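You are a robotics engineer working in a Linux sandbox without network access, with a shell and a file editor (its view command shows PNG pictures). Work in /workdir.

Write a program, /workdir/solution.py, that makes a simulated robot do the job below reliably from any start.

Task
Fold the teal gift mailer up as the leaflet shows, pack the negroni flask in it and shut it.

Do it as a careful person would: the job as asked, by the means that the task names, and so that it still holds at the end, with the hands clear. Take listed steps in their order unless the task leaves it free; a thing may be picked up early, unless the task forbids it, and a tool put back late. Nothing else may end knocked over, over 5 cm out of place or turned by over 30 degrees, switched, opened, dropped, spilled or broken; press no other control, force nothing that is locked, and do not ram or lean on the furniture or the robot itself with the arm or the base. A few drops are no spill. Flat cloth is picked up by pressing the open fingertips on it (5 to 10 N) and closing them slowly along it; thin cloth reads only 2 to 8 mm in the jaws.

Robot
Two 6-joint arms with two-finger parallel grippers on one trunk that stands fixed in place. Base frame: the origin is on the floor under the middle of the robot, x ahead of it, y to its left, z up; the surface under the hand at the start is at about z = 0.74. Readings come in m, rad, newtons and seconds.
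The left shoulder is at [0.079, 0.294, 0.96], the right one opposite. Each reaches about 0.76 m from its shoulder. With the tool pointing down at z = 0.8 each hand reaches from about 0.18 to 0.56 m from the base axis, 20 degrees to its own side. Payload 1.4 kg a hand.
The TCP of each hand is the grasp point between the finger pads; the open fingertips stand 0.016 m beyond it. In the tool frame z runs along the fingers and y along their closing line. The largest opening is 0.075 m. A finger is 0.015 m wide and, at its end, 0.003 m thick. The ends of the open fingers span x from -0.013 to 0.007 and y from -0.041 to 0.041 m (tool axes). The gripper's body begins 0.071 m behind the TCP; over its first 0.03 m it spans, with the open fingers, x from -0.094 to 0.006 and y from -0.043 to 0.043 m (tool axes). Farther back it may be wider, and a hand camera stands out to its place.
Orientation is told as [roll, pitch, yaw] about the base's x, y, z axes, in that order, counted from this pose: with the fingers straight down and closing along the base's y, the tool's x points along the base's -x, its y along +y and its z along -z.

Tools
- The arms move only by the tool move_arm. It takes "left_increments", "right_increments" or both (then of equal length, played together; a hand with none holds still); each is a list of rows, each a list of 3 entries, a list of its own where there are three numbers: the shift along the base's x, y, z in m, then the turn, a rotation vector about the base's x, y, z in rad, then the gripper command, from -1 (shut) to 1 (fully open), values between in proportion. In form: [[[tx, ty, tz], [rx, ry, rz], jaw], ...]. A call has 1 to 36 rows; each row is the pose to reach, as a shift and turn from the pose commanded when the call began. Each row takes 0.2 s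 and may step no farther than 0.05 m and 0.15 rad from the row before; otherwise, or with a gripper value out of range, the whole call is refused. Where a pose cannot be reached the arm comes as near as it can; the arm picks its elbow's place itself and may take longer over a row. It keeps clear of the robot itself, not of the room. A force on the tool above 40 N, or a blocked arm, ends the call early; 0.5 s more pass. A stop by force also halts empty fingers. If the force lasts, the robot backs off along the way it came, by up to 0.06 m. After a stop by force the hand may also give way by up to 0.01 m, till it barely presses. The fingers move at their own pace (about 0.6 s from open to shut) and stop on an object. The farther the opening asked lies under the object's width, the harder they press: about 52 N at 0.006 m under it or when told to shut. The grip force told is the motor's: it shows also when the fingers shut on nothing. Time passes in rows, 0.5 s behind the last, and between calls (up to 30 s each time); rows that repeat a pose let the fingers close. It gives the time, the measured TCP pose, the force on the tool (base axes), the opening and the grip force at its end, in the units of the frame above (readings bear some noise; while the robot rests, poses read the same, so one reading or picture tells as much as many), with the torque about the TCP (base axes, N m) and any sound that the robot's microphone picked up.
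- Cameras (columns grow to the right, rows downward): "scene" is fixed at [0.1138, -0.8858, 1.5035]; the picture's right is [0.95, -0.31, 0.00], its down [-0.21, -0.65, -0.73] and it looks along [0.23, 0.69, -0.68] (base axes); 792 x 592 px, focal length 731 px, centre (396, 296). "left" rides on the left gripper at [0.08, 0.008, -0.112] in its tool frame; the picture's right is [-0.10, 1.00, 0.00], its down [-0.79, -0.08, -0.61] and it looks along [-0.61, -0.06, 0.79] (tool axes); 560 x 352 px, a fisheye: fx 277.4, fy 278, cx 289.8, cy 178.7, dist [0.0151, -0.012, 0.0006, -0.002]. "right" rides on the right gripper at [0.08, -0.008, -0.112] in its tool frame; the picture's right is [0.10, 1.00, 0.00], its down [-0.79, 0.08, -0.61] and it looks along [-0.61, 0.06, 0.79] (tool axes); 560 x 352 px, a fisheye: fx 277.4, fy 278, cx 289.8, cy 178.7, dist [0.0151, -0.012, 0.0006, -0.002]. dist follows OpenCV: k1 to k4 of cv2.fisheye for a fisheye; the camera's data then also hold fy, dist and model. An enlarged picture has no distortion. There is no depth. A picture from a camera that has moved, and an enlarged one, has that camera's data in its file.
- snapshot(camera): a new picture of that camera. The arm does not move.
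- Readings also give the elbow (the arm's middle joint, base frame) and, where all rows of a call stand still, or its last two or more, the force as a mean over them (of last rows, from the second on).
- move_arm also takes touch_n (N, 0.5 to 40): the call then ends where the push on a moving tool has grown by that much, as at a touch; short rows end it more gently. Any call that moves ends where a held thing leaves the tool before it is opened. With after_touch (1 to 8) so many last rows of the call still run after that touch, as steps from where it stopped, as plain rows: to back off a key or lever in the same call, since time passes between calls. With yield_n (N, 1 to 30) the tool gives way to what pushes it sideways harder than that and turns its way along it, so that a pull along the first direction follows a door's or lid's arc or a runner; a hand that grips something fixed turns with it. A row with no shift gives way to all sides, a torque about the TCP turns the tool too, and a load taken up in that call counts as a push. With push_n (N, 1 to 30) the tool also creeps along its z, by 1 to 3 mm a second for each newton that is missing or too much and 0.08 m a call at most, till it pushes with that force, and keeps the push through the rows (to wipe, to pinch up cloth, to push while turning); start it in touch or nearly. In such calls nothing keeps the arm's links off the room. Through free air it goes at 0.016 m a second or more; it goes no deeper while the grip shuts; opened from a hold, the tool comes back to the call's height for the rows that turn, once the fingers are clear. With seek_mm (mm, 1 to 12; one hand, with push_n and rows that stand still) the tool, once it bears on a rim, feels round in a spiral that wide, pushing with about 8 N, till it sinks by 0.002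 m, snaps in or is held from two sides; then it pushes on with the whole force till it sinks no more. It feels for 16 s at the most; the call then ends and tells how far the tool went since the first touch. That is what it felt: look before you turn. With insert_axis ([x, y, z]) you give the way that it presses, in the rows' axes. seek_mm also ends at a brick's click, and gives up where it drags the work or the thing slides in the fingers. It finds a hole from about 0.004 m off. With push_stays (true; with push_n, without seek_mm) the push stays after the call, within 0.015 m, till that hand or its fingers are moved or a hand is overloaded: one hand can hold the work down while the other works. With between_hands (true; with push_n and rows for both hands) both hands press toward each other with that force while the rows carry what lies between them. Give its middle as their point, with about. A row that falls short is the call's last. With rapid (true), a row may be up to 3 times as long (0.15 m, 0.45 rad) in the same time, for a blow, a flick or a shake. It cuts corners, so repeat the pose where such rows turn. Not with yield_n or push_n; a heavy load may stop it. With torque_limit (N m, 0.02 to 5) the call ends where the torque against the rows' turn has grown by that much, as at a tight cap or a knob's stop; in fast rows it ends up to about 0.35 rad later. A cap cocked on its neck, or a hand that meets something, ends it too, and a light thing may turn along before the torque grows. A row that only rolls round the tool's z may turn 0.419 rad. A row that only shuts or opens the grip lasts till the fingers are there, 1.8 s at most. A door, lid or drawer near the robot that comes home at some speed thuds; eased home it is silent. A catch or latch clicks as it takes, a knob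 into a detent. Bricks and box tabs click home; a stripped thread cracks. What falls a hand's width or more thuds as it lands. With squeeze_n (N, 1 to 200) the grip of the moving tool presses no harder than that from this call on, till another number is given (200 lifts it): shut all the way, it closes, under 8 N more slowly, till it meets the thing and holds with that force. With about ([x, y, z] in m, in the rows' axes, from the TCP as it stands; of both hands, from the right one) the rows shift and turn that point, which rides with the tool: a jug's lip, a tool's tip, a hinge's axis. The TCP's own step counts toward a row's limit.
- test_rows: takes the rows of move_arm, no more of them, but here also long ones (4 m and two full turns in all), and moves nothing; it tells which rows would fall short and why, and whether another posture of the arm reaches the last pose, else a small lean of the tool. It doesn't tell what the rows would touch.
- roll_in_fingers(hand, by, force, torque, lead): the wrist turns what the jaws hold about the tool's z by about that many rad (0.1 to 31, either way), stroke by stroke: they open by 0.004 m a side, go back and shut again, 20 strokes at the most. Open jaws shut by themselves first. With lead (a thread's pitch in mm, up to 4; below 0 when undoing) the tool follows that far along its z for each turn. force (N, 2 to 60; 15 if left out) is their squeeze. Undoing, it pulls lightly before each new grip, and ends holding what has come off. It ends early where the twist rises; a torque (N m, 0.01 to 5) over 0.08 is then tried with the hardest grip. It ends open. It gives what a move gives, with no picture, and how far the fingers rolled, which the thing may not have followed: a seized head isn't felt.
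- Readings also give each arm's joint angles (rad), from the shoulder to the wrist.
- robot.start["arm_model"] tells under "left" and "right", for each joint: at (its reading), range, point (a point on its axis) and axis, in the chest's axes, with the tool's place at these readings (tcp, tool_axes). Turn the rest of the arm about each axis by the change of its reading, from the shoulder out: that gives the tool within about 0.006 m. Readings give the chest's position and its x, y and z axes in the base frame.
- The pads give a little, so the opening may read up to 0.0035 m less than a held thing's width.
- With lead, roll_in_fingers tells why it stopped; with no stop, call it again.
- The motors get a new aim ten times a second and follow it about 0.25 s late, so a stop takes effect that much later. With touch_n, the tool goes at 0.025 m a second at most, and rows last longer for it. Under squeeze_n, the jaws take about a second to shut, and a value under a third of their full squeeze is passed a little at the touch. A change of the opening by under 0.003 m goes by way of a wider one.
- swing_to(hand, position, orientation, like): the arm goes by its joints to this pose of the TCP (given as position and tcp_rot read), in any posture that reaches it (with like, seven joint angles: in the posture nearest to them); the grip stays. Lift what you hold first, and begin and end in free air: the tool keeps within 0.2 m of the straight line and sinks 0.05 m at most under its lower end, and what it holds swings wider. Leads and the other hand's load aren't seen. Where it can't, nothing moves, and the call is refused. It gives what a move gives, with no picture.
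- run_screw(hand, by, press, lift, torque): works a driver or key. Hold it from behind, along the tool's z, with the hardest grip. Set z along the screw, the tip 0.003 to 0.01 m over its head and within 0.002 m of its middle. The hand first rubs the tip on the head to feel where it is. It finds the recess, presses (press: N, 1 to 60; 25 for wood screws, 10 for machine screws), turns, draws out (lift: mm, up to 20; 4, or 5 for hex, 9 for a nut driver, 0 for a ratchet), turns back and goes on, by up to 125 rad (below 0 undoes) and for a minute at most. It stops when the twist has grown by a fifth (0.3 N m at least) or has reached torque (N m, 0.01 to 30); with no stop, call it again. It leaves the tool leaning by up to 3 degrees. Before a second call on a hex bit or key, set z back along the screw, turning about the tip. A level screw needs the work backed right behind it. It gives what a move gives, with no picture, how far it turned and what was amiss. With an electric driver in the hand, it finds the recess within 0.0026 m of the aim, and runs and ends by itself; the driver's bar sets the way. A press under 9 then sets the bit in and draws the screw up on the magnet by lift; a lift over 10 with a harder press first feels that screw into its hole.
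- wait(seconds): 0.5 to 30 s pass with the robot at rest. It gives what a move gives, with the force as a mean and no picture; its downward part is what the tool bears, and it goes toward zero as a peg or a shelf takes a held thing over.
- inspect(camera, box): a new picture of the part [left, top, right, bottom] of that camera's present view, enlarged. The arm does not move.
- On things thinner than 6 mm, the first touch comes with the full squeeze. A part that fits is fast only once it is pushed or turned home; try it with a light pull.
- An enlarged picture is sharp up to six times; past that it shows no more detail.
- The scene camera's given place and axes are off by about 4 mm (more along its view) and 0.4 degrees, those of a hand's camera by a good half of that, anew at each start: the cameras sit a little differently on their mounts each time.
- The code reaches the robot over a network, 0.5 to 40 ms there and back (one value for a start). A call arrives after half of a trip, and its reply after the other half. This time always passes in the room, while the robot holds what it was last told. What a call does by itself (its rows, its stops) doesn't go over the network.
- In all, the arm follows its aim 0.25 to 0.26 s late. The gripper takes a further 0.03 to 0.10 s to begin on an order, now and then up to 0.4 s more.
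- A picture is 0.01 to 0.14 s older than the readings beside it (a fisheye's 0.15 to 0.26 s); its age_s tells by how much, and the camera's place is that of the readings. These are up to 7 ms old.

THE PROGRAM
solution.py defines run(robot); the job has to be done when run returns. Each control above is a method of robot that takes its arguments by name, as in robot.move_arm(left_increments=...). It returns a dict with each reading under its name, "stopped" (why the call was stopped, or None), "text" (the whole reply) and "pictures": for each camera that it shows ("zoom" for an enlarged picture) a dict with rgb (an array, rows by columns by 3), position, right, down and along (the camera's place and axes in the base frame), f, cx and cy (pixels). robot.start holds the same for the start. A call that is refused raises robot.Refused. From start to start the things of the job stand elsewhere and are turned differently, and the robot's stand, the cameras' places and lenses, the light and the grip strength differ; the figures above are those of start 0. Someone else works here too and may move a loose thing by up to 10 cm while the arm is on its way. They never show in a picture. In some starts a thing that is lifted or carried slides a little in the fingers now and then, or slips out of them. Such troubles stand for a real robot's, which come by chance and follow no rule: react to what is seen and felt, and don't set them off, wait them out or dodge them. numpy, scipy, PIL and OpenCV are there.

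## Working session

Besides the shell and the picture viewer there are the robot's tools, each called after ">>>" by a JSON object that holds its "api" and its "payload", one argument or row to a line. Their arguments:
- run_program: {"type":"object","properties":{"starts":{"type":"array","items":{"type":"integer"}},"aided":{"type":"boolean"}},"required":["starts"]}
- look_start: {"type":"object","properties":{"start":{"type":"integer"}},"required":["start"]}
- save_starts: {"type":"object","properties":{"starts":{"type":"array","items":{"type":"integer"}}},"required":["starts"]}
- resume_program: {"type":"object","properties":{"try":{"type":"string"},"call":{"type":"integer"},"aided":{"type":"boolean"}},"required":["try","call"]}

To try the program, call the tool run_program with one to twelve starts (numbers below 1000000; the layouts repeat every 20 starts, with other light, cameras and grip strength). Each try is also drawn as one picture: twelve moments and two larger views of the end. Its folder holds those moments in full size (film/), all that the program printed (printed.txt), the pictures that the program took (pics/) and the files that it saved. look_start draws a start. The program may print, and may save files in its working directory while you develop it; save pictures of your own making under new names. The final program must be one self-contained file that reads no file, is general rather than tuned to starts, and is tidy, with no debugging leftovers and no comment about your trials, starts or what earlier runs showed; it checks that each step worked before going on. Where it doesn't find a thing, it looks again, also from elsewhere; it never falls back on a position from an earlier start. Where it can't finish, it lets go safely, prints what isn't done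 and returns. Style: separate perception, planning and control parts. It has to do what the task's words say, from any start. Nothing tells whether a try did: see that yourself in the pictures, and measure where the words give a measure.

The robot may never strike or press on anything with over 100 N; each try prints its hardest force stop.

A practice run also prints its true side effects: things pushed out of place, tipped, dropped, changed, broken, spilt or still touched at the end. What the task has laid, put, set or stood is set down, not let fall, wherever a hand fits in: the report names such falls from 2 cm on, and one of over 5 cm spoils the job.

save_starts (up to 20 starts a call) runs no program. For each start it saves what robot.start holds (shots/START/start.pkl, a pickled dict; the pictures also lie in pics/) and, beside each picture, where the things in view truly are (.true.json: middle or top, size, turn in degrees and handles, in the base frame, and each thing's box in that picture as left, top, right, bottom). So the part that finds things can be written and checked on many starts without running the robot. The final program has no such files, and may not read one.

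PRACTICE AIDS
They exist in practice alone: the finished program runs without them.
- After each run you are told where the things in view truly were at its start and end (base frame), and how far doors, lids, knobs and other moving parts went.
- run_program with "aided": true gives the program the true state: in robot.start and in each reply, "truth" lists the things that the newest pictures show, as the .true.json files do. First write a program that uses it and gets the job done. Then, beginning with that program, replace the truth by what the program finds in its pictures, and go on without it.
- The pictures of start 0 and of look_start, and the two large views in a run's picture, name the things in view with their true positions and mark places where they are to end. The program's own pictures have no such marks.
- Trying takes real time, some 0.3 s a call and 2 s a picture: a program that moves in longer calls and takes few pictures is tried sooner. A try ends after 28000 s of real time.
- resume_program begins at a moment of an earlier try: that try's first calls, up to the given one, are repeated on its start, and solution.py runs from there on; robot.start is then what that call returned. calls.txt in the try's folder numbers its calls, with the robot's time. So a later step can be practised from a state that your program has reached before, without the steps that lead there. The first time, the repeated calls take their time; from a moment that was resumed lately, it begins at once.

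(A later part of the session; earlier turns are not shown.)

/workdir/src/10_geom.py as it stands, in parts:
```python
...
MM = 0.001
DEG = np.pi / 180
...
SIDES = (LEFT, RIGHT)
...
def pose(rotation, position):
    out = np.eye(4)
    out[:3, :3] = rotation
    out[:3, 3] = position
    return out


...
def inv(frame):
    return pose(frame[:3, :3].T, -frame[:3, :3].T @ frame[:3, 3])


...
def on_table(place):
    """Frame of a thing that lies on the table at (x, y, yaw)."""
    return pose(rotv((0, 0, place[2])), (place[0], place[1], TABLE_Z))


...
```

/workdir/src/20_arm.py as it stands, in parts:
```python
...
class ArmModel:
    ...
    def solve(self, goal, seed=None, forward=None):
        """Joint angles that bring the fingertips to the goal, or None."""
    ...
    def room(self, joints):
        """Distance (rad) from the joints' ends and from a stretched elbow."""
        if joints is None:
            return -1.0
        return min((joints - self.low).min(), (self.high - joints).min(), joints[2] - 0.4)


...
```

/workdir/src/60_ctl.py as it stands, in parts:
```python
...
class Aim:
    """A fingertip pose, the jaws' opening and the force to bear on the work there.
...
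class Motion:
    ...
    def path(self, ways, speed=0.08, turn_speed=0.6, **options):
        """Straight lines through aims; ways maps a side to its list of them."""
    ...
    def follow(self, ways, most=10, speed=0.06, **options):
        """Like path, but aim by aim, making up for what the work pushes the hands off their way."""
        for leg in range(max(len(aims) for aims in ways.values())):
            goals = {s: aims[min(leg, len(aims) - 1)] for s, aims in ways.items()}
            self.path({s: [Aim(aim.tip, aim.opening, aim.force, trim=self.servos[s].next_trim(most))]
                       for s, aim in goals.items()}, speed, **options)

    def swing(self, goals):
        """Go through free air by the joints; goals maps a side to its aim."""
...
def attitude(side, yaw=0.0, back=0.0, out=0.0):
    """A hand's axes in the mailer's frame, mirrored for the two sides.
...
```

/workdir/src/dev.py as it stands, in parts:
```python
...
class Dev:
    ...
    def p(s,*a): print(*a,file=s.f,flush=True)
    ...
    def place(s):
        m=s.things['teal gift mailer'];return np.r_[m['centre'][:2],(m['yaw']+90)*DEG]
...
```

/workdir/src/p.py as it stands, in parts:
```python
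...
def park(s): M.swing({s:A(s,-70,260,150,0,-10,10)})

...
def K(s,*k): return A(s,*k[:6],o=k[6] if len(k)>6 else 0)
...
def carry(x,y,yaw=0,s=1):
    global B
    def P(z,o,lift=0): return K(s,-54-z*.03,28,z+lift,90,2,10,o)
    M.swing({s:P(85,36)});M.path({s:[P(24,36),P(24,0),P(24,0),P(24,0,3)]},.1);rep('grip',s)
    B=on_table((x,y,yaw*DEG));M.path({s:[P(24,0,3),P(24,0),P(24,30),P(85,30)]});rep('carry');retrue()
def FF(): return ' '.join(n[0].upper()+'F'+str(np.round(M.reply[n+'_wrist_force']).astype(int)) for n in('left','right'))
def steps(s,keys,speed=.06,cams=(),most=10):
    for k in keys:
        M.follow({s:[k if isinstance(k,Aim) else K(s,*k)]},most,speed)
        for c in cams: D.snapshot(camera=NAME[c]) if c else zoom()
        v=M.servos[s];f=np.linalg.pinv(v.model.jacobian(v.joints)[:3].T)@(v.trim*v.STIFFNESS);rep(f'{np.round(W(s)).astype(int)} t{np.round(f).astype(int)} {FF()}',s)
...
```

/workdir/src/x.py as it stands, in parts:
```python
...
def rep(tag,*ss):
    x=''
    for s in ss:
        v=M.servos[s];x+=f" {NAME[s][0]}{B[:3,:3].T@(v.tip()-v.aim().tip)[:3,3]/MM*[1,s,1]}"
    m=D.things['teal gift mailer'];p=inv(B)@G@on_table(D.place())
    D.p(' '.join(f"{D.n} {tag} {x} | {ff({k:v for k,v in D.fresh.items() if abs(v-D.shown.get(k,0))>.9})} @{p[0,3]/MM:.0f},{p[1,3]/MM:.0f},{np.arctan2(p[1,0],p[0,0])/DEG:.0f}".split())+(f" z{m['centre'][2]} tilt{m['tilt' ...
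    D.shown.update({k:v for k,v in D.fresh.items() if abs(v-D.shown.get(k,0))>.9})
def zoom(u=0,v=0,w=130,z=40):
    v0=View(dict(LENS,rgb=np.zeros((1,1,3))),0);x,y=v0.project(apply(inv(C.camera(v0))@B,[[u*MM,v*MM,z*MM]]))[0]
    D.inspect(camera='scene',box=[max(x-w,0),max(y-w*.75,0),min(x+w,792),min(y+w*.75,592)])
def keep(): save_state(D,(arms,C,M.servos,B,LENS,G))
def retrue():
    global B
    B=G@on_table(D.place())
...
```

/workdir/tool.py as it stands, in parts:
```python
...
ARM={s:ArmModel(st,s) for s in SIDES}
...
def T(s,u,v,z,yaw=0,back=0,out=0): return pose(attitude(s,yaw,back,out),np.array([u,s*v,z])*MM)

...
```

```bash
cd /workdir; cat src/40_see.py src/60_ctl.py; cat src/dev.py; cat build.sh dry.py show.sh
```

```text
# =============================================================================
# Perception
# =============================================================================

class View:
    """A picture with its lens; side is the hand that took it, or 0 for the scene camera."""

    def __init__(self, picture, side, joints=None):
        self.picture, self.side, self.joints = picture, side, joints
        self.rgb = np.asarray(picture["rgb"], np.float32)
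        self.height, self.width = self.rgb.shape[:2]

    def project(self, points):
        """Pixels of points given in the camera's frame."""
        lens = self.picture
        if lens.get("model") == "fisheye":
            off = np.hypot(points[:, 0], points[:, 1]) + 1e-12
            angle = np.arctan2(off, points[:, 2])
            gain = angle * np.polyval(np.r_[lens["dist"][::-1], 1], np.minimum(angle, 1.4) ** 2) / off
        else:
            gain = 1 / np.maximum(points[:, 2], 1e-3)
        return np.c_[points[:, 0] * gain * lens["f"] + lens["cx"] - 0.5,
                     points[:, 1] * gain * lens.get("fy", lens["f"]) + lens["cy"] - 0.5]

    def shows(self, pixels, border=4):
        return ((pixels > border) & (pixels < np.array([self.width, self.height]) - 1 - border)).all(-1)

    def colours(self, pixels):
        pixels = np.float32(pixels)
        return cv2.remap(self.rgb, pixels[..., 0], pixels[..., 1], cv2.INTER_LINEAR,
                         borderMode=cv2.BORDER_REPLICATE)

    def edge_normals(self, points, along, out):
        """Pixels of points on edges, and the unit ways across the edges."""
        pixels = self.project(points)
        tangent = self.project(points + 1e-4 * along) - pixels
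        normals = np.c_[tangent[:, 1], -tangent[:, 0]] / (np.linalg.norm(tangent, axis=1)[:, None] + 1e-12)
        outward = ((self.project(points + 1e-4 * out) - pixels) * normals).sum(1)
        return pixels, normals * np.where(outward < 0, -1, 1)[:, None]


def tealness(rgb):
    return (rgb[..., 1] + rgb[..., 2]) / 2 - rgb[..., 0]


def is_teal(rgb):
    return (tealness(rgb) > 0.22 * rgb[..., 1] + 4) & (rgb[..., 1] > 0.85 * rgb[..., 2])


def peaks(strength, steps):
    """Index, place and height of the highest value in each row."""
    rows = np.arange(len(strength))
    best = strength.argmax(1).clip(1, len(steps) - 2)
    a, b, c = (strength[rows, best + i] for i in (-1, 0, 1))
    fine = (0.5 * (a - c) / np.minimum(a - 2 * b + c, -1e-6)).clip(-1, 1)
    return best, steps[best] + fine * (steps[1] - steps[0]), b


def slopes(function, at, step=1e-6):
    """A vector function's value and its Jacobian."""
    value = function(at)
    return value, np.array([function(at + step * unit) - value for unit in np.eye(len(at))]).T / step


def fit_blank(view, blank, reaches=(30, 20, 10, 5, 3, 3)):
    """Fit the flat blank's frame, as the camera sees it, to the rim of the teal.

    Gives the frame and the information that the picture holds on it, or None.
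    """
    for reach in reaches:
        turn = blank[:3, :3].T
        pixels, normals = view.edge_normals(apply(blank, RIM), RIM_OUT[:, [1, 0, 2]] * (-1, 1, 0) @ turn,
                                            RIM_OUT @ turn)
        steps = np.arange(-reach - 8, reach + 8.1, 0.5)
        strip = view.colours(pixels[:, None] + normals[:, None] * steps[:, None])
        teal, light = cv2.GaussianBlur(tealness(strip), (7, 1), 1.4), strip.mean(2)
        best, offset, height = peaks((np.roll(teal, 2, 1) - np.roll(teal, -2, 1))[:, 16:-16], steps[16:-16])
        found, rows = pixels + normals * offset[:, None], np.arange(len(RIM))
        good = (height > 12) & (light[rows, best + 32] > 0.7 * light[rows, best + 8]) & view.shows(found)
        if good.sum() < 50:
            return None
        for turn in range(6):
            miss, jac = slopes(lambda x: ((view.project(apply(blank @ delta(x), RIM[good])) - found[good])
                                          * normals[good]).sum(1), np.zeros(6))
            weight = 1 / (1 + (miss / max(reach / 6 if turn > 1 else reach, 0.4)) ** 2)
            information = jac.T @ (jac * weight[:, None]) + np.diag([1e4] * 3 + [1e2] * 3)
            blank = blank @ delta(-np.linalg.solve(information, jac.T @ (weight * miss)))
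    close = np.abs(miss) < 0.8
    return (blank, information) if close.sum() > 60 and close.mean() > 0.75 else None


class Calibration:
    """Finds where the arms and cameras truly are, from views of the flat blank."""

    SCENE_SPREAD = np.r_[0.004, 0.004, 0.008, [0.006] * 3]
    ARM_PLAY = np.r_[[0.0006] * 3, [0.0025] * 3]

    def __init__(self, arms, scene_picture):
        self.arms = arms
        self.scene_given = camera_pose(scene_picture)
        self.scene_correction = np.zeros(6)
        self.sightings = []
        self.places = []

    def camera(self, view):
        if view.side:
            return self.arms[view.side].camera(view.joints)
        return self.scene_given @ delta(self.scene_correction)

    def new_place(self, place):
        """The views that follow show the blank at a place of its own."""
        self.places.append(np.array(place, float))

    def add(self, view):
        fit = fit_blank(view, inv(self.camera(view)) @ on_table(self.places[-1]))
        if fit is None:
            return False
        blank, information = fit
        doubt = np.linalg.inv(information)
        if view.side:
            tcp = inv(blank) @ inv(self.arms[view.side].mount)
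            carry = slopes(lambda x: undelta(tcp @ delta(x) @ inv(tcp)), np.zeros(6))[1] * self.ARM_PLAY
            doubt = doubt + carry @ carry.T
        self.sightings.append((view.side, view.joints, len(self.places) - 1, inv(blank),
                               np.linalg.cholesky(np.linalg.inv(doubt)).T))
        return True

    def solve(self):
        size = len(ArmModel.SPREAD)
        slots = {LEFT: np.arange(size), RIGHT: size + np.arange(size), 0: 2 * size + np.arange(6)}
        state = np.concatenate([self.arms[LEFT].correction, self.arms[RIGHT].correction,
                                self.scene_correction, *self.places])
        prior = np.r_[ArmModel.SPREAD, ArmModel.SPREAD, self.SCENE_SPREAD, [10.0] * 3 * len(self.places)] ** -2
        for turn in range(4):
            normal, pull, scores = np.diag(prior), prior * state, []
            for side, joints, place, seen, whiten in self.sightings:
                def misfit(x):
                    eye = self.arms[side].camera(joints, x[:-3]) if side else self.scene_given @ delta(x[:-3])
                    return whiten @ undelta(seen @ inv(eye) @ on_table(x[-3:]))

                used = np.r_[slots[side], 2 * size + 6 + 3 * place + np.arange(3)]
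                miss, jac = slopes(misfit, state[used])
                weight = 1 / (1 + miss @ miss / 40) if turn else 1
                normal[np.ix_(used, used)] += weight * jac.T @ jac
                pull[used] += weight * jac.T @ miss
                scores.append(miss @ miss)
            state = state - np.linalg.solve(normal, pull)
        for side in SIDES:
            self.arms[side].correction = state[slots[side]]
        self.scene_correction = state[slots[0]]
        self.places = list(state[2 * size + 6:].reshape(-1, 3))
        return scores


# =============================================================================
# Control
# =============================================================================

class Aim:
    """A fingertip pose, the jaws' opening and the force to bear on the work there.

    The trim is added to the joints' command to make up for a load that was felt.
    """

    def __init__(self, tip, opening=0.0, force=(0, 0, 0), joints=None, trim=0.0):
        self.tip, self.opening, self.joints, self.trim = tip, opening, joints, trim
        self.force = np.array(force, float)


class Servo:
    """Turns aims into commands for one arm, allowing for its softness and friction."""

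    STIFFNESS = np.array([250.0, 300, 250, 28, 23, 6])
    FRICTION = np.array([0.1, 0.3, 0.3, 0.55, 0.55, 0.65]) * DEG

    def __init__(self, model, start):
        self.model, self.side = model, model.side
        self.joints = model.rest
        self.read(start)
        self.command = read_pose(start, self.side)
        self.wanted = self.joints
        self.opening, self.force, self.trim = FULL_OPENING, np.zeros(3), 0.0
        self.sliding = np.zeros(6)
        self.lag = np.c_[self.FRICTION, np.zeros(6)]
        self.lag_doubt = np.array([np.diag([0.25 * DEG, 0.5 * DEG]) ** 2] * 6)

    def read(self, reply):
        name = NAME[self.side]
        rough = np.array(reply[name + "_joint angles"])[REAL_JOINTS]
        fine = self.model.solve(read_pose(reply, self.side), rough, self.model.read_tcp)
        self.joints = rough if fine is None else fine
        self.read_opening = reply[name + "_opening"]

    def tip(self):
        return self.model.tip(self.joints)

    def aim(self):
        return Aim(self.model.tip(self.wanted), self.opening, self.force, self.wanted, self.trim)

    def commands(self, aims):
        """The TCP poses to command for a run of aims."""
        poses, last = [], self.joints
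        for aim in aims:
            self.sliding = np.clip(self.sliding + (aim.joints - last) / (0.1 * DEG), -1, 1)
            torque = self.model.jacobian(aim.joints)[:3].T @ aim.force
            joints = aim.joints + aim.trim + torque / self.STIFFNESS + self.lag[:, 0] * self.sliding + self.lag[:, 1]
            self.sent = np.clip(joints, self.model.low + 0.01, self.model.high - 0.01)
            poses.append(self.model.read_tcp(self.sent))
            last = aim.joints
        self.wanted, self.opening, self.force, self.trim = aim.joints, aim.opening, aim.force, aim.trim
        return poses

    def learn(self):
        """Update friction and bias from where a move through free air came to rest."""
        for i in np.flatnonzero(np.abs(self.sliding) == 1):
            row = np.array([self.sliding[i], 1.0])
            gain = self.lag_doubt[i] @ row / (row @ self.lag_doubt[i] @ row + (0.25 * DEG) ** 2)
            surprise = self.sent[i] - self.joints[i] - row @ self.lag[i]
            self.lag[i] += gain * np.clip(surprise, -DEG, DEG)
            self.lag_doubt[i] += np.diag([0, 0.04 * DEG]) ** 2 - np.outer(gain, row @ self.lag_doubt[i])

    def miss(self):
        return (self.tip() - self.model.tip(self.wanted))[:3, 3]

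    def next_trim(self, most):
        """The trim that makes up for the present miss, pressing by `most` newtons at the most."""
        levers = self.model.jacobian(self.joints)[:3]
        give = levers.T / self.STIFFNESS[:, None]
        force = np.linalg.solve(levers @ give, levers @ (self.trim * np.ones(6)))
        force -= 0.8 * np.linalg.solve(levers @ give + 0.0006 * np.eye(3), self.miss())
        return give @ force * min(1, most / (np.linalg.norm(force) + 1e-9))

    def relax(self):
        self.wanted, self.force, self.trim = self.joints, np.zeros(3), 0.0


class Motion:
    """Plays paths of aims on one arm or on both together."""

    ROW_TIME = 0.2
    JAW_STEP = 0.0035

    def __init__(self, robot, arms):
        self.robot = robot
        self.servos = {s: Servo(arms[s], robot.start) for s in SIDES}
        self.reply = robot.start

    def play(self, rows, carrying=False, **options):
        """Run one aim a row; rows maps a side to its aims, with their joints solved."""
        count = max(len(aims) for aims in rows.values())
        rows = {s: aims + aims[-1:] * (count - len(aims)) for s, aims in rows.items()}
        poses = {s: [self.servos[s].command] + self.servos[s].commands(aims) for s, aims in rows.items()}
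        steps, slips = [], 0
        for i in range(count):
            gaps = np.array([gap(poses[s][i + 1], poses[s][i]) for s in rows])
            parts = 1 + int(max(np.linalg.norm(gaps[:, :3], axis=1).max() / 0.049,
                                np.linalg.norm(gaps[:, 3:], axis=1).max() / 0.148))
            steps += [{s: (blend(poses[s][i], poses[s][i + 1], (k + 1) / parts), rows[s][i].opening)
                       for s in rows} for k in range(parts)]
        while steps:
            chunk, call = steps[:36], {}
            for s in rows:
                moves = [(gap(step[s][0], self.servos[s].command), step[s][1]) for step in chunk]
                call[NAME[s] + "_increments"] = [
                    [move[:3].tolist(), move[3:].tolist(), float(np.clip(2 * opening / FULL_OPENING - 1, -1, 1))]
                    for move, opening in moves]
            self.reply = self.robot.move_arm(**call, **options)
            for s, servo in self.servos.items():
                servo.read(self.reply)
                if s in rows:
                    servo.command = chunk[-1][s][0]
            done, text = len(chunk), self.reply["text"]
            if self.reply["stopped"] or "out of reach" in text:
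                for s in rows:
                    self.servos[s].command = read_pose(self.reply, s)
                row = re.search(r"stopped in row (\d+).*left the tool", text)
                if carrying or not row:
                    for s in rows:
                        self.servos[s].relax()
                    raise Failed("an arm was stopped on its way")
                done = int(row[1]) - 1
                slips += 1
                if slips > 6:
                    raise Failed("the fingers keep losing their work")
            steps = steps[done:]

    def path(self, ways, speed=0.08, turn_speed=0.6, **options):
        """Straight lines through aims; ways maps a side to its list of them."""
        last = {s: self.servos[s].aim() for s in ways}
        joints = {s: last[s].joints for s in ways}
        rows = {s: [] for s in ways}
        for leg in range(max(len(aims) for aims in ways.values())):
            goal = {s: aims[min(leg, len(aims) - 1)] for s, aims in ways.items()}
            seconds = max(max(np.linalg.norm(gap(goal[s].tip, last[s].tip)[:3]) / speed,
                              np.linalg.norm(gap(goal[s].tip, last[s].tip)[3:]) / turn_speed,
                              np.linalg.norm(goal[s].force - last[s].force) / 20,
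                              abs(goal[s].opening - last[s].opening) / 0.1) for s in ways)
            count = max(1, int(np.ceil(seconds / self.ROW_TIME - 0.2)))
            for s in ways:
                a, b, model = last[s], goal[s], self.servos[s].model
                notches = max(1, int(abs(b.opening - a.opening) / self.JAW_STEP))
                for part in np.arange(1, count + 1) / count:
                    tip = blend(a.tip, b.tip, part)
                    joints[s] = model.solve(tip, joints[s])
                    if model.room(joints[s]) < 0:
                        raise Failed(f"the {NAME[s]} hand cannot reach its work")
                    opening = a.opening + round(part * notches) / notches * (b.opening - a.opening)
                    rows[s].append(Aim(tip, opening, a.force + part * (b.force - a.force), joints[s],
                                       a.trim + part * (b.trim - a.trim)))
            last = goal
        self.play(rows, **options)

    def follow(self, ways, most=10, speed=0.06, **options):
        """Like path, but aim by aim, making up for what the work pushes the hands off their way."""
        for leg in range(max(len(aims) for aims in ways.values())):
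            goals = {s: aims[min(leg, len(aims) - 1)] for s, aims in ways.items()}
            self.path({s: [Aim(aim.tip, aim.opening, aim.force, trim=self.servos[s].next_trim(most))]
                       for s, aim in goals.items()}, speed, **options)

    def swing(self, goals):
        """Go through free air by the joints; goals maps a side to its aim."""
        ends, count = {}, 2
        for s, goal in goals.items():
            servo = self.servos[s]
            ends[s] = servo.model.solve(goal.tip)
            if servo.model.room(ends[s]) < 0:
                raise Failed(f"the {NAME[s]} hand cannot reach its work")
            move = gap(goal.tip, servo.aim().tip)
            count = max(count, 2 + int(max(np.linalg.norm(move[:3]) / 0.04, np.linalg.norm(move[3:]) / 0.13,
                                           np.abs(ends[s] - servo.wanted).max() / 0.14)))
        parts = np.r_[np.arange(1, count) / (count - 0.8), 1]
        self.play({s: [Aim(None, goal.opening, joints=ends[s] * part + self.servos[s].wanted * (1 - part))
                       for part in parts] for s, goal in goals.items()})
        for s in goals:
            self.servos[s].learn()

    def look(self, *sides):
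        """New views from these cameras, once the arms have come to rest."""
        time.sleep(0.4)
        return [self.view(s, self.robot.snapshot(camera=NAME.get(s, "scene"))) for s in sides]

    def view(self, side, reply):
        picture = reply["pictures"][NAME.get(side, "scene")]
        if not side:
            return View(picture, 0)
        servo = self.servos[side]
        joints = servo.model.solve(camera_pose(picture) @ inv(servo.model.mount), servo.joints,
                                   servo.model.read_tcp)
        return View(picture, side, servo.joints if joints is None else joints)


def attitude(side, yaw=0.0, back=0.0, out=0.0):
    """A hand's axes in the mailer's frame, mirrored for the two sides.

    At yaw 0 the jaws close along v and the fingers' slanted edge faces the lid;
    yaw turns that edge toward the other hand. The wrist then leans toward the
    lid (back) and toward the hand's own side (out). All in degrees.
    """
    return rotv((-side * out * DEG, back * DEG, 0)) @ rotv((0, 0, -side * yaw * DEG)) @ DOWN


import faulthandler,sys,traceback
np.set_printoptions(precision=1,suppress=True,linewidth=220)
SHORT={'front wall':'front','back wall':'back','lid':'lid','tuck flap':'flap'}
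for _s in SIDES:
    for a,b in(('front ear','front ear'),('back ear','back ear'),('lid wing','wing'),('outer wall','outer'),('wall top','top'),('inner wall','inner')): SHORT[NAME[_s]+' '+a]=(b,_s)
def nm(k): return k if isinstance(k,str) else ('L' if k[1]>0 else 'R')+k[0].replace('front ','f').replace('back ','b')
def ff(d): return ' '.join(f'{nm(k)}={v:.1f}' if abs(v)<10 else f'{nm(k)}={v:.0f}' for k,v in d.items())
class Dev:
    def __init__(s,robot,limit=1500):
        s.r=robot;s.start=robot.start;s.Refused=robot.Refused;s.t0=time.time();s.limit=limit;s.n=0;s.folds={};s.things={};s.log=[];s.f=open('dev.txt','w');s.t=0;s.fresh={}
        s.note(robot.start);s.arm()
    def arm(s): faulthandler.dump_traceback_later(400,exit=True,file=s.f)
    def p(s,*a): print(*a,file=s.f,flush=True)
    def note(s,o):
        s.fresh={}
        for t in o.get('truth') or []:
            s.things[t['name']]=t
            if t['name'][17:] in SHORT: s.fresh[SHORT[t['name'][17:]]]=t['now']
        s.folds.update(s.fresh);s.t=o.get('time',s.t)
    def place(s):
        m=s.things['teal gift mailer'];return np.r_[m['centre'][:2],(m['yaw']+90)*DEG]
    def __getattr__(s,name):
        def call(**k):
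            if time.time()-s.t0>s.limit: raise SystemExit('dev time limit')
            s.arm();o=getattr(s.r,name)(**k);s.n+=1;s.note(o)
            t=[x for x in o['text'].split('\n') if x and not x.startswith(('left_','right_','chest','time','stops so','taken')) and 'allow a turn' not in x and 'its own' not in x]
            if t: s.p('  !!',s.n,name,t)
            return o
        return call
class _P(pickle.Pickler):
    def persistent_id(s,o): return o.__name__ if isinstance(o,type) and globals().get(o.__name__) is o else ('DEV' if isinstance(o,Dev) else None)
def save_state(D,obj):
    _P(open(f'state_{D.n}.pkl','wb')).dump((obj,D.n,D.folds,D.things));D.p('== checkpoint',D.n)
def load_state(D,path):
    class U(pickle.Unpickler):
        def persistent_load(s,n): return D if n=='DEV' else globals()[n]
    import io,base64,zlib
    obj,D.n,D.folds,D.things=U(io.BytesIO(zlib.decompress(base64.b64decode(path))) if len(path)>300 else open(path,'rb')).load();return obj
STATE=None
#!/bin/bash
# build.sh [-s run call] files...
cd /workdir; S=""
if [ "$1" = -s ]; then S=$(ls runs/$2*/state_$3.pkl); echo $S; shift 3; fi
cat src/[0-9]*.py src/dev.py "$@" > solution.py
[ -n "$S" ] && python3 -c "import base64,zlib;print('STATE=%r'%base64.b64encode(zlib.compress(open('$S','rb').read())).decode())" >> solution.py
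python3 -m py_compile solution.py
import solution as S, os
from solution import *
import tool as TL
os.makedirs('/tmp/dry',exist_ok=True)
st=pickle.load(open('shots/0/start.pkl','rb'));os.chdir('/tmp/dry')
def play(self,rows,**kw):
    count=max(len(a) for a in rows.values());worst={};self.robot.n+=1
    for i in range(count):
        for s,a in rows.items():
            a=a[min(i,len(a)-1)];v=self.servos[s]
            if np.abs(a.joints-v.joints).max()>.3: worst['jump',s]=-np.abs(a.joints-v.joints).max()
            v.joints=v.wanted=v.sent=a.joints;v.opening=v.read_opening=a.opening;v.force=a.force
            r=v.model.room(a.joints)
            if r<0.06: worst['room',s]=min(worst.get(('room',s),1),r/10)
        H={s:TL.arm_solids(v.model,v.joints,v.opening) for s,v in self.servos.items()}
        c=clearances(H[1],H[-1],0.008)
        for s in rows:
            c.update(clearances(H[s],TL.PLATE,0.008))
            if s<0: c.update(clearances(H[s],TL.LEAF,0.015))
            if getattr(S,'EXPECT',None): c.update({((s,k[0]),k[1]):d for k,d in clearances(H[s],{k:v for k,v in card_solids(S.EXPECT[0],S.B).items() if k not in S.EXPECT[1]},0.004).items() if k[0][-1]!=0 or k[1] in S.EXPECT[0]})
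            for k,(so,at) in H[s].items():
                z=apply(at,so.corners)[:,2].min()-TABLE_Z
                if z<(-0.006 if k[-1]==0 else 0.006): c[k,'table']=z
        for k,d in c.items(): worst[k]=min(worst.get(k,1),d)
    if worst: print(self.robot.n,[f.line[:50] for f in traceback.extract_stack() if f.name not in('play','path','swing','go')][-1],str([(k,round(float(d)*1000)) for k,d in sorted(worst.items(),key=lambda x:x[1])[:3]]).replace("'",''))
Motion.play=play;Motion.look=lambda s,*a:[]
S.zoom=S.rep=S.keep=S.retrue=lambda *a,**k:None
S.DRY=1;Dev.p=lambda s,*a:print(*a)
class R:
    start=st;Refused=KeyError
    def __getattr__(s,n): return lambda **k:dict(st,text='')
S.run(R());print('dry done')
#!/bin/bash
cd /workdir; date; R=$(ls -d runs/* | tail -1); cat $R/dev.txt; python3 montage.py pics/m.png ${1:-3} ${2:-480} $(ls $R/pics/*${4:-zoom}.png | tail -${3:-12})
```

```bash
cd /workdir; cat tool.py; cat s4.py; ls runs/060_start0 runs/060_start0/pics | head -50; cat runs/060_start0/dev.txt | tail -45; cat shots/0/pics/*scene.true.json | python3 -c "
import json,sys
d=json.load(sys.stdin)
for t in (d if isinstance(d,list) else d.get('things',d)): print(str(t)[:400])" | head -12
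```

```text
import glob
for _f in sorted(glob.glob('src/[1-6]*.py')): exec(open(_f).read())
import itertools
np.set_printoptions(precision=1,suppress=True,linewidth=200)
st=pickle.load(open('shots/0/start.pkl','rb'))
ARM={s:ArmModel(st,s) for s in SIDES}
PLATE={'plate':(loft((850,-90,152,-470,470),(895,-90,152,-470,470),spacing=0.02),np.eye(4))}
def leaflet(k):
    a,b=pickle.load(open('/workdir/lay.pkl','rb'))[k][:2];t=(b-a)/np.linalg.norm(b-a);n=np.array([-t[1],t[0],0])
    a=b-t*max(.42,np.linalg.norm(b-a))
    return Solid([p+o for p in(a,b) for o in(0*n,.2*n,.1*n+[0,0,.28])],0.02),np.eye(4)
LEAF={('leaf',k):leaflet(k) for k in (0,5,6,14,17)}
_ball=np.array([v for v in itertools.product((-1,0,1),repeat=3) if any(v)],float);BALL=Solid(_ball/np.linalg.norm(_ball,axis=1)[:,None]*.04,1)
def arm_solids(model,q,opening):
    H=hand_solids(model.tip(q),opening);p=model.chain(q)[2]
    for i,c in enumerate([p[4],p[3],(p[3]+p[4])/2,.8*p[3]+.2*p[2],.6*p[3]+.4*p[2]]): H['wrist',i]=(BALL,shift(*c))
    return H
def low(H): return min(apply(at,so.corners)[:,2].min()-TABLE_Z+(0.006 if k[0]=='finger' and k[-1]==0 else 0) for k,(so,at) in H.items())
def worst(c): return min(((d,k) for k,d in c.items()),key=lambda x:x[0],default=(0.02,None))
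def probe(B,s,tip,o=0,folds=(),skip=lambda a,b:False,other=None,seed=None):
    q=ARM[s].solve(B@tip,seed);r=ARM[s].room(q)
    if r<0: return dict(room=(r*.1,None))
    H=arm_solids(ARM[s],q,o*MM);out=dict(room=(r*.1,q),table=(low(H),None),plate=worst(clearances(H,PLATE)))
    if s<0: out['leaf']=worst(clearances(H,LEAF))
    if other: out['other']=worst(clearances(H,other))
    if folds: out['card']=min((worst({k:d for k,d in clearances(H,card_solids(f,B)).items() if not skip(*k)}) for f in folds),key=lambda x:x[0])
    return out
def score(p): return min(v[0] for v in p.values())*1000
def say(p): return ' '.join(f"{k}={v[0]*1000:.0f}"+(f"{v[1]}" if k in('card','other') else '') for k,v in p.items() if v[0]<.0199).replace("'",'')
def T(s,u,v,z,yaw=0,back=0,out=0): return pose(attitude(s,yaw,back,out),np.array([u,s*v,z])*MM)

def sweep(B,s,keys,folds,panel,n=3,other=None,o=0,step=1):
    f=dict(folds);q=None
    for a,b in zip(keys[:1]+keys,keys):
        W={}
        for k in np.linspace(a,b,n+1)[1:]:
            t=T(s,*k[:6]);o=k[6] if len(k)>6 else 0;H=hand_solids(B@t,o*MM)
            for _ in range(60):
                c=clearances(H,{panel:card_solids(f,B)[panel]},0.0)
                if not c: break
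                f[panel]=f.get(panel,0)+step;last=worst(c)[1][0]
            p=probe(B,s,t,o,[f],lambda a,b:b==panel,other,q);q=p['room'][1]
            for kk,v in p.items():
                if v[0]<W.get(kk,(9,))[0]: W[kk]=v
        print(np.array(b).round().astype(int),'->',f.get(panel,0),say(W))
    return f
def held(B,s,*k,o=0): return arm_solids(ARM[s],ARM[s].solve(B@T(s,*k)),o*MM)
def best(fn,x0,sd,n=150,seed=0):
    """random search; fn(x) -> list of probes"""
    rng=np.random.default_rng(seed);x=np.array(x0,float);sd=np.array(sd,float)
    def val(x):
        v=np.array([d[0] for p in fn(x) for d in p.values()])*1000
        return -3*np.log(np.exp(-np.clip(v,-60,20)/3).sum())
    b=val(x)
    for i in range(n):
        y=x+sd*rng.normal(size=len(x))*(1-.8*i/n)*(rng.random(len(x))<.7);c=val(y)
        if c>b: x,b=y,c
    print(x.round(),'|',' | '.join(say(p) for p in fn(x)));return x
from tool import *
def fork(B,wall,w,e,g,r,h):
    F=panel_frames({wall:w,(wall+' ear',1):e},B)[wall+' ear',1];sg=1 if wall=='back' else -1
    z=-np.array([sg*np.sin(g*DEG),np.cos(g*DEG),0]);y=np.array([0,0,-1.])
    return F@pose(np.c_[np.cross(y,z),y,z],np.array([sg*(54+h),90+r,1.3])*MM)
for wall,x in (('back',.385),('back',.42),('back',.35),('front',.33),('front',.40)):
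 for w,e,g in ((158,0,38),(170,-8,30),(180,-8,20),(180,-8,38),(180,0,10),(190,-8,10)):
  o=[]
  for yaw in (-30,-15,0,15,30):
    B=on_table((x,.05,yaw*DEG));t=fork(B,wall,w,e,g,20,25)
    H=hand_solids(t,0);lift=max(0,.011-min(apply(at,so.corners)[:,2].min()-TABLE_Z for k,(so,at) in H.items() if k[-1]!=0));t[2,3]+=lift
    q=None
    for k in np.linspace(0,1,8):
        tt=fork(B,wall,60+k*(w-60),40+k*(e-40),g,20,25);tt[2,3]+=lift;q=ARM[1].solve(tt,q)
    p=probe(np.eye(4),1,t,seed=q)
    o.append(f"{yaw}:{ARM[1].room(q)/DEG:.0f}"+(f"/J{np.argmin(np.minimum(q-ARM[1].low,ARM[1].high-q))+1}" if q is not None else '')+(f" t{p['table'][0]*1000:.0f} p{p['plate'][0]*1000:.0f}" if 'table' in p else ''))
  print(wall,x,w,e,g,'lift %.0f w=%.0f'%(lift/MM,w-np.arcsin(lift/.108)/DEG),o)
runs/060_start0:
calls.txt
dev.txt
film
film.png
pics
printed.txt
solution.py
state_236.pkl
state_250.pkl
state_253.pkl
state_272.pkl
state_275.pkl
state_281.pkl
state_295.pkl

runs/060_start0/pics:
281_scene.json
281_scene.png
295_left.json
295_left.png
302_left.json
302_left.png
343_right.json
343_right.png
349_right.json
349_right.png
350_zoom.json
350_zoom.png
244 free | Linner=98 @3,-1,-1
245 unprop | Rbear=79 @3,-1,-1
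248 seat [-20.6 89.3 56.2] LF[-5 3 21] RF[ 0 1 -2] l[-2.6 1.4 -0.8] | Ltop=90 Linner=91 @0,0,-0
250 | Ltop=88 @0,0,-0
== checkpoint 250
252 grip l[0.7 0.3 0.4] | front=91 @-1,-0,-1 z0.744 tilt1
253 carry | @-1,1,1
== checkpoint 253
257 seat r[-0.1 -2.6 3.4] | @-0,1,0
258 pry r[-1.4 3.8 -3.2] | Rinner=12 Rtop=13 Router=7.0 @-0,2,0
259 (4, 52) LF[-1 1 12] RF[ 2 -3 -1] r[-1.5 9. -4.1] | Rinner=14 Rtop=15 Router=8.7 @-0,2,0
260 (4, 64) LF[-2 1 12] RF[-1 -5 -2] r[-2. 13.1 -4.8] | Rtop=26 Router=6.8 @-0,2,0
261 (4, 74) LF[-1 1 13] RF[ 1 -3 -1] r[-3.4 10.6 -3.9] | Rinner=13 Rtop=41 @-0,2,0
263 up | Rinner=0.3 Rtop=20 Router=-0.0 @-0,2,0
264 behind | @-0,2,0
265 [-16 192 7] t[1 0 1] LF[-2 0 10] RF[-1 -3 2] r[ 1.5 -1.1 0.6] | Rinner=2.5 Rtop=24 @-0,2,0
266 [-13 185 31] t[0 0 1] LF[-2 2 12] RF[ 1 -1 -3] r[ 5.3 -2. 2.5] | Rinner=4.0 Rtop=28 Router=8.7 @-0,2,0
267 [-16 168 60] t[-1 -2 1] LF[-2 1 12] RF[ 0 -1 -3] r[ 2. -0.4 0.1] | Rinner=6.9 Rtop=35 Router=20 @-0,2,0
268 [-20 133 87] t[-2 -2 1] LF[-2 1 12] RF[ 1 -2 -3] r[-1.6 0.2 0.3] | Rinner=8.3 Rtop=38 Router=46 Rfear=87 back=87 Rbear=83 @-0,2,0
269 [-20 95 95] t[-1 -1 1] LF[-2 1 10] RF[-2 -3 2] r[-2.4 -1.4 1.4] | Rinner=6.6 Rtop=34 Rfear=88 Router=73 Rbear=87 @-0,2,0
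270 [-20 70 92] t[ 0 -1 0] LF[-2 0 11] RF[-2 -2 2] r[-1.6 -0.4 1.5] | Rfear=90 Router=90 Rbear=90 @-0,2,0
272 raised | Rinner=1.4 Rtop=21 Router=48 Rfear=87 Rbear=84 @1,2,0
== checkpoint 272
273 [-16 128 91] t[0 1 0] LF[-2 2 12] RF[-3 -3 0] r[ 1.7 -2. 0.6] | Router=60 Rbear=86 @1,2,0
274 [-17 107 89] t[0 0 0] LF[-2 2 11] RF[-3 -4 2] r[-0.1 -0.7 -0.9] | Rtop=25 Router=78 Rfear=89 Rbear=88 @1,2,0
275 [-16 84 87] t[ 0 -1 1] LF[-2 1 11] RF[-1 -2 2] r[ 0.6 -4. 2. ] | Rinner=6.9 Rtop=36 Rfear=90 Router=90 Rbear=90 @1,2,0
== checkpoint 275
276 [-16 77 70] t[-1 -1 1] LF[-1 2 10] RF[-1 -2 2] r[ 1. -2.2 1.6] | Rtop=66 Rinner=12 @1,2,0
277 [-18 79 54] t[-1 -2 0] LF[-2 1 10] RF[ 0 -2 2] r[0.3 0.9 1. ] | Rtop=94 Router=88 @1,2,0
278 [-17 79 37] t[-1 -1 0] LF[-3 1 11] RF[ 0 -1 4] r[0.6 0.1 1.2] | Rtop=98 Rinner=32 @1,2,0
279 [-19 76 26] t[-1 -1 -1] LF[-3 1 11] RF[0 0 4] r[-0.5 -5.3 0.1] | Rinner=45 @1,1,0
280 [-18 79 21] t[-1 -2 0] LF[-3 1 11] RF[-1 -1 4] r[-0.3 -0.4 1. ] | Rinner=54 Router=89 @1,1,0
281 [-18 76 10] t[ 0 -2 -1] LF[-2 1 11] RF[-2 -3 2] r[ 0.1 -0.3 -0.2] | Rinner=56 @1,1,0
== checkpoint 281
282 shut 8.4 LF[-2 1 9] RF[2 2 0] r[ 1.4 -3.7 0.8] | Router=90 Rinner=113 Rtop=67 @1,2,0
283 light 9.0 LF[-3 1 9] RF[3 4 0] r[ 1.8 -2.7 0.4] | @1,2,0
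284 wipe 9.0 LF[-2 1 10] RF[ 0 -1 12] r[ 0.1 -2.9 0.2] | Rinner=111 Rtop=69 @1,2,0
  !! 285 move_arm ['heard: click, click']
285 wipe 9.2 LF[-1 0 9] RF[-1 -1 20] r[ 0.2 -1.7 -1.6] | Rinner=100 Rtop=80 @1,2,0
286 wipe 9.2 LF[-2 1 9] RF[-2 0 24] r[-1.3 -0.3 -1. ] | @1,2,0
287 lighter 9.2 LF[-3 2 12] RF[-2 -2 13] r[ 0.7 -2.1 1.4] | @1,2,0
289 free | Rinner=99 @2,1,0
292 seat [-22.2 90.6 58.9] LF[ 1 0 -2] RF[-4 -2 27] r[-4.2 2.6 1.9] | Rtop=83 Rinner=97 @2,1,0
294 | Rinner=96 @2,1,0
== checkpoint 295
{'name': 'teal gift mailer', 'centre': [0.29, -0.026, 0.741], 'size': [0.186, 0.108, 0.003], 'yaw': -94.0, 'tilt': 0, 'foot_top_z': [0.74, 0.743], 'box': [285, 228, 376, 315]}
{'name': 'negroni flask', 'centre': [0.45, 0.341, 0.753], 'size': [0.057, 0.125, 0.027], 'yaw': 97.0, 'tilt': 0, 'foot_top_z': [0.74, 0.767], 'box': [345, 114, 395, 144]}
{'name': 'teal gift mailer inside', 'top': [0.294, -0.026, 0.743], 'size': [0.142, 0.081], 'yaw': -94.0}
{'name': 'teal gift mailer left inner wall', 'centre': [0.303, 0.156, 0.741], 'handles': [[0.304, 0.175, 0.741]], 'moves': 'turns', 'axis': [1.0, -0.07, 0.0], 'pivot': [0.301, 0.129, 0.741], 'now': 0.0, 'shut_open': [90.0, 0.0], 'box': [280, 190, 341, 216]}
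{'name': 'teal gift mailer left wall top', 'centre': [0.301, 0.126, 0.741], 'moves': 'turns', 'axis': [1.0, -0.07, 0.0], 'pivot': [0.301, 0.122, 0.741], 'now': 0.0, 'shut_open': [90.0, 0.0], 'box': [282, 207, 342, 218]}
{'name': 'teal gift mailer left outer wall', 'centre': [0.299, 0.095, 0.741], 'moves': 'turns', 'axis': [1.0, -0.07, 0.0], 'pivot': [0.297, 0.067, 0.741], 'now': -0.0, 'shut_open': [90.0, 0.0], 'box': [280, 209, 350, 238]}
{'name': 'teal gift mailer left back ear', 'centre': [0.378, 0.082, 0.741], 'handles': [[0.376, 0.101, 0.741]], 'moves': 'turns', 'axis': [1.0, -0.07, 0.0], 'pivot': [0.379, 0.058, 0.741], 'now': 0.0, 'shut_open': [90.0, 0.0], 'box': [347, 209, 381, 229]}
{'name': 'teal gift mailer right outer wall', 'centre': [0.282, -0.146, 0.741], 'moves': 'turns', 'axis': [-1.0, 0.07, 0.0], 'pivot': [0.284, -0.119, 0.741], 'now': -0.0, 'shut_open': [90.0, 0.0], 'box': [303, 303, 385, 344]}
{'name': 'teal gift mailer right front ear', 'centre': [0.203, -0.133, 0.741], 'handles': [[0.205, -0.152, 0.741]], 'moves': 'turns', 'axis': [-1.0, 0.07, 0.0], 'pivot': [0.202, -0.11, 0.741], 'now': -0.0, 'shut_open': [90.0, 0.0], 'box': [267, 314, 306, 344]}
{'name': 'teal gift mailer front wall', 'centre': [0.209, -0.02, 0.741], 'moves': 'turns', 'axis': [0.07, 1.0, 0.0], 'pivot': [0.237, -0.022, 0.741], 'now': 0.0, 'shut_open': [90.0, 0.0], 'box': [252, 239, 303, 322]}
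{'name': 'teal gift mailer left front ear', 'centre': [0.218, 0.093, 0.741], 'handles': [[0.223, 0.111, 0.741]], 'moves': 'turns', 'axis': [1.0, -0.07, 0.0], 'pivot': [0.215, 0.07, 0.741], 'now': -0.0, 'shut_open': [90.0, 0.0], 'box': [253, 222, 284, 244]}
{'name': 'teal gift mailer right wall top', 'centre': [0.28, -0.177, 0.741], 'moves': 'turns', 'axis': [-1.0, 0.07, 0.0], 'pivot': [0.28, -0.174, 0.741], 'now': 0.0, 'shut_open': [90.0, 0.0], 'box': [312, 329, 383, 345]}
```

View /workdir/start0/pics/000_scene.png

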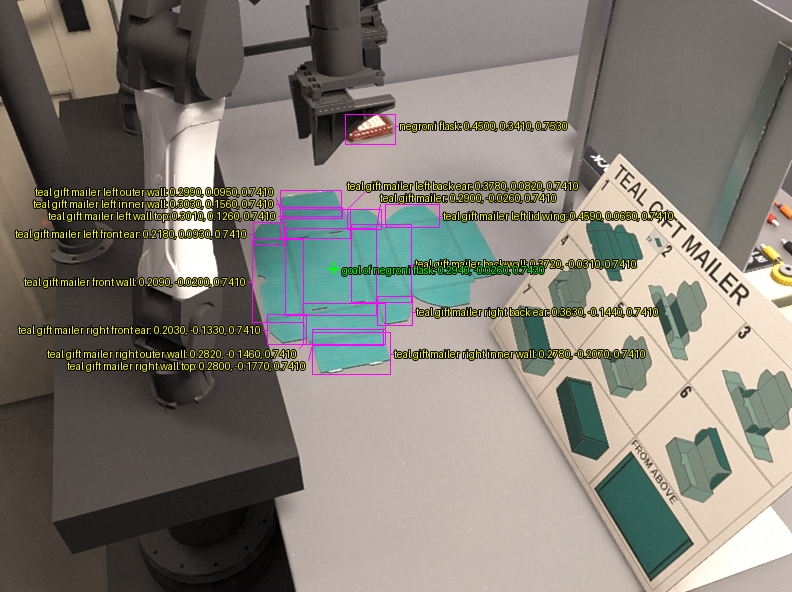

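```bash
cd /workdir; python3 montage.py pics/m.png 2 640 runs/060_start0/pics/350_zoom.png runs/060_start0/pics/349_right.png; ls pics; cat montage.py
```

```text
all0.png
all1.png
lay.png
m.png
m2.png
rect.png
rect_raw.png
import sys
from PIL import Image, ImageDraw
def montage(files,out,cols=3,w=528):
    ims=[Image.open(f).convert('RGB') for f in files]
    h=max(int(im.size[1]*w/im.size[0]) for im in ims)
    rows=(len(ims)+cols-1)//cols
    W=Image.new('RGB',(w*cols,h*rows))
    for i,(im,f) in enumerate(zip(ims,files)):
        im=im.resize((w,int(im.size[1]*w/im.size[0])),Image.LANCZOS)
        ImageDraw.Draw(im).text((3,3),f.split('/')[-1],fill=(255,255,0))
        W.paste(im,((i%cols)*w,(i//cols)*h))
    W.save(out)
if __name__=='__main__':
    montage(sys.argv[4:],sys.argv[1],int(sys.argv[2]),int(sys.argv[3]))
```

View /workdir/pics/m.png

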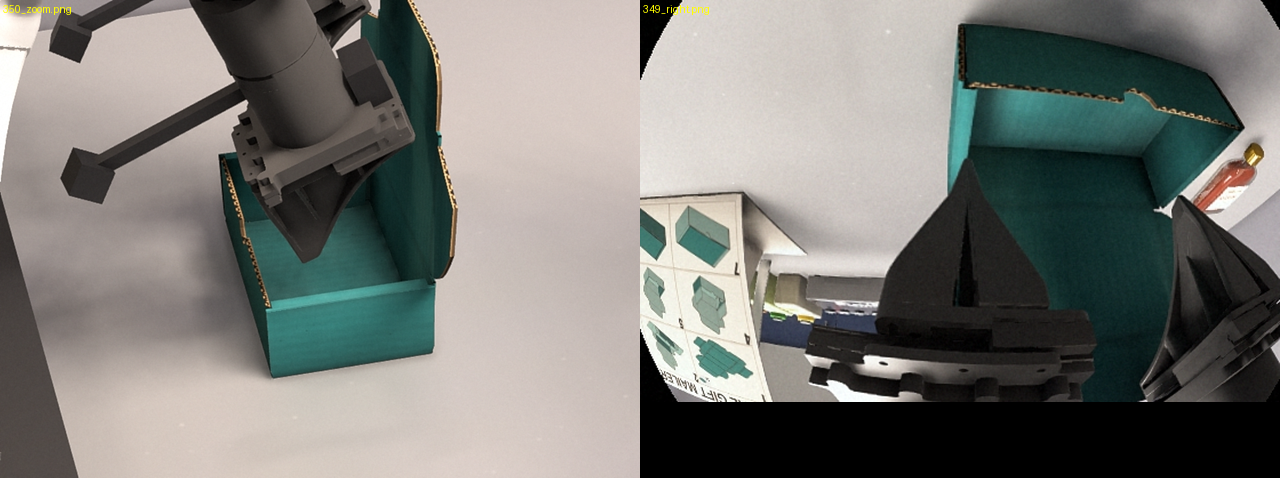

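```bash
cd /workdir; cat > src/q.py <<'E'
def pack():
    f=D.things['negroni flask'];F=G@on_table((*f['centre'][:2],f['yaw']*DEG))
    P=lambda z,o:Aim(F@pose(attitude(1,90,0,0),(0,0,z*MM)),o*MM)
    M.swing({1:P(80,75)});D.snapshot(camera='left');M.path({1:[P(5,75)]});rep('down '+FF(),1);M.path({1:[P(5,0)]},squeeze_n=200);rep('grip %.1f '%(M.servos[1].read_opening/MM)+FF(),1)
    M.path({1:[P(85,0)]});rep('lift %.1f '%(M.servos[1].read_opening/MM)+FF(),1);D.snapshot(camera='left')
    M.path({1:[K(1,-20,170,90,70,-3,0),K(1,-6,0,90,90,-3,0)]},.12);rep('over',1);D.snapshot(camera='left')
    steps(1,[(0,0,30,90,-3,0),(0,0,14,90,-3,0),(0,0,7,90,-3,0)]);M.path({1:[K(1,0,0,7,90,-3,0,0),K(1,0,0,7,90,-3,0,70),K(1,-4,0,90,90,-3,0,70)]});D.snapshot(camera='left');rep('packed')
    f=D.things['negroni flask'];D.p((inv(G@on_table(D.place()))@G@on_table((*f['centre'][:2],0)))[:2,3]/MM,f)
def lidpt(L,r,n): return np.array([54-r*np.sin(L*DEG)+n*np.cos(L*DEG),56.3+r*np.cos(L*DEG)+n*np.sin(L*DEG)])
def flappt(s,L,f,d,n,v,*at):
    u,z=lidpt(L,104.5,0)+lidpt(L+f,d,n)-lidpt(0,0,0);return K(s,u,v,z,*at)
def wingpt(s,L,w,r,d,n,*at):
    c,si=np.cos(w*DEG),np.sin(w*DEG);u,z=lidpt(L,r,n*c-d*si);return K(s,u,82+d*c+n*si,z,*at)
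def flap(peak=130):
    P=lambda b,o:K(1,54,106+b*.55,115+b*.84,90,0,33,o)
    M.swing({1:K(1,0,190,170,90,0,25,50)});M.swing({-1:K(-1,20,150,230,30,0,15)})
    M.path({1:[P(55,50),P(0,50),P(0,0),P(0,0)],-1:[K(-1,75,110,225,30,3,15),flappt(-1,0,-12,40,12,40,30,3,15)]},.1);rep('pinch %.1f'%(M.servos[1].read_opening/MM),1)
    steps(-1,[flappt(-1,0,f,36,n,40,30,b,15) for f,n,b in((15,6,0),(45,6,-8),(75,4,-15),(105,4,-22),(peak,4,-25),(peak,4,-25))]);zoom(z=100);D.wait(seconds=4)
    M.path({-1:[flappt(-1,0,f,38,5,40,30,b,15) for f,b in((105,-22),(75,-15),(50,-10))]+[K(-1,30,150,200,10,0,25)]});rep('rel')
    M.path({1:[P(0,50),P(55,50)]},.1);rep('flap')
def wings():
    both=lambda ks:{s:[wingpt(s,*k) for k in ks] for s in SIDES}
    M.path(both([(0,0,120,60,25,0,8,30),(0,0,74,32,20,0,8,30)]),.1);rep('behind')
    for k in [(3,15,74,30,7,0,8,30),(8,45,74,28,7,0,0,32),(10,75,74,26,5,0,-5,35),(10,105,74,24,4,0,-10,35),(25,105,74,24,4,0,-10,35),(40,105,75,24,4,0,-12,35),(56,105,76,24,4,0,-15,35)]:
        M.follow(both([k]),6);rep(f'{k[:2]} {FF()}',1,-1)
    zoom();D.snapshot(camera='left');D.wait(seconds=4)
    M.path(both([(56,90,76,24,25,0,-15,35)]));rep('let go');D.wait(seconds=3);rep('later')
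E
cat > src/e6.py <<'E'
def experiment():
    rep('start');park(-1);carry(.37,.02);pack();retrue();keep();flap();keep();wings();zoom();keep()
E
./build.sh -s 060 295 src/x.py src/p.py src/q.py src/e6.py; timeout 250 python3 dry.py
```

```text
runs/060_start0/state_295.pkl
[ 63.6 237. ] {'name': 'negroni flask', 'centre': [0.451, 0.343, 0.753], 'size': [0.057, 0.125, 0.027], 'yaw': 96.0, 'tilt': 0, 'foot_top_z': [0.74, 0.767]}
FAILED [('experiment', "rep('start');park(-1);carry(.37,.02);pack();retrue"), ('flap', 'M.path({1:[P(55,50),P(0,50),P(0,0),P(0,0)],-1:[K(-'), ('path', 'raise Failed(f"the {NAME[s]} hand cannot reach its')] the right hand cannot reach its work
dry done
```

```bash
cd /workdir; cat > s5.py <<'E'
from tool import *
for x in (.37,.33,.30,.27):
  B=on_table((x,.02,0))
  for k in [(75,40,200,30,3,15),(75,40,200,30,-15,25),(75,40,200,0,-10,40),(75,50,200,0,-5,50),(75,50,200,0,-15,60),(70,114,130,0,8,30),(70,114,130,0,0,40),(70,114,130,0,-10,45)]:
    q=ARM[-1].solve(B@T(-1,*k));print(x,k,None if q is None else (q/DEG).round(),round(ARM[-1].room(q)/DEG))
E
python3 s5.py
```

```text
0.37 (75, 40, 200, 30, 3, 15) None -57
0.37 (75, 40, 200, 30, -15, 25) [31. 30. 75. 49. 77.  4.] 39
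0.37 (75, 40, 200, 0, -10, 40) [22. 29. 84. 40. 58. 30.] 48
0.37 (75, 50, 200, 0, -5, 50) [17. 31. 86. 38. 45. 28.] 43
0.37 (75, 50, 200, 0, -15, 60) [ 16.  24. 106.   7.  40.  36.] 38
0.37 (70, 114, 130, 0, 8, 30) [15. 48. 66. 66. 59. 15.] 22
0.37 (70, 114, 130, 0, 0, 40) [12. 38. 85. 47. 51. 15.] 41
0.37 (70, 114, 130, 0, -10, 45) [ 11.  30. 102.  26.  49.  19.] 47
0.33 (75, 40, 200, 30, 3, 15) [33. 47. 44. 83. 76.  4.] 5
0.33 (75, 40, 200, 30, -15, 25) [33. 22. 87. 45. 78.  6.] 43
0.33 (75, 40, 200, 0, -10, 40) [24. 21. 96. 35. 59. 32.] 53
0.33 (75, 50, 200, 0, -5, 50) [19. 23. 99. 32. 46. 30.] 44
0.33 (75, 50, 200, 0, -15, 60) [ 17.  16. 117.   2.  41.  38.] 39
0.33 (70, 114, 130, 0, 8, 30) [16. 38. 83. 59. 59. 16.] 29
0.33 (70, 114, 130, 0, 0, 40) [13. 30. 99. 41. 51. 17.] 47
0.33 (70, 114, 130, 0, -10, 45) [ 12.  22. 114.  21.  49.  21.] 47
0.3 (75, 40, 200, 30, 3, 15) [35. 38. 59. 76. 76.  6.] 12
0.3 (75, 40, 200, 30, -15, 25) [36. 16. 95. 42. 79.  9.] 46
0.3 (75, 40, 200, 0, -10, 40) [ 26.  15. 104.  31.  60.  34.] 57
0.3 (75, 50, 200, 0, -5, 50) [ 21.  17. 107.  28.  46.  32.] 44
0.3 (75, 50, 200, 0, -15, 60) [ 19.  11. 125.  -1.  42.  40.] 40
0.3 (70, 114, 130, 0, 8, 30) [17. 32. 93. 54. 59. 18.] 34
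0.3 (70, 114, 130, 0, 0, 40) [ 14.  24. 108.  37.  51.  18.] 49
0.3 (70, 114, 130, 0, -10, 45) [ 13.  16. 122.  18.  49.  22.] 47
0.27 (75, 40, 200, 30, 3, 15) [37. 31. 71. 71. 76.  8.] 17
0.27 (75, 40, 200, 30, -15, 25) [ 39.  11. 101.  40.  80.  11.] 48
0.27 (75, 40, 200, 0, -10, 40) [ 28.   9. 112.  29.  61.  36.] 59
0.27 (75, 50, 200, 0, -5, 50) [ 22.  11. 115.  25.  47.  34.] 45
0.27 (75, 50, 200, 0, -15, 60) [ 21.   5. 132.  -3.  44.  42.] 42
0.27 (70, 114, 130, 0, 8, 30) [ 19.  26. 102.  50.  59.  19.] 38
0.27 (70, 114, 130, 0, 0, 40) [ 15.  18. 116.  33.  52.  20.] 50
0.27 (70, 114, 130, 0, -10, 45) [ 14.  11. 129.  15.  50.  24.] 46
```

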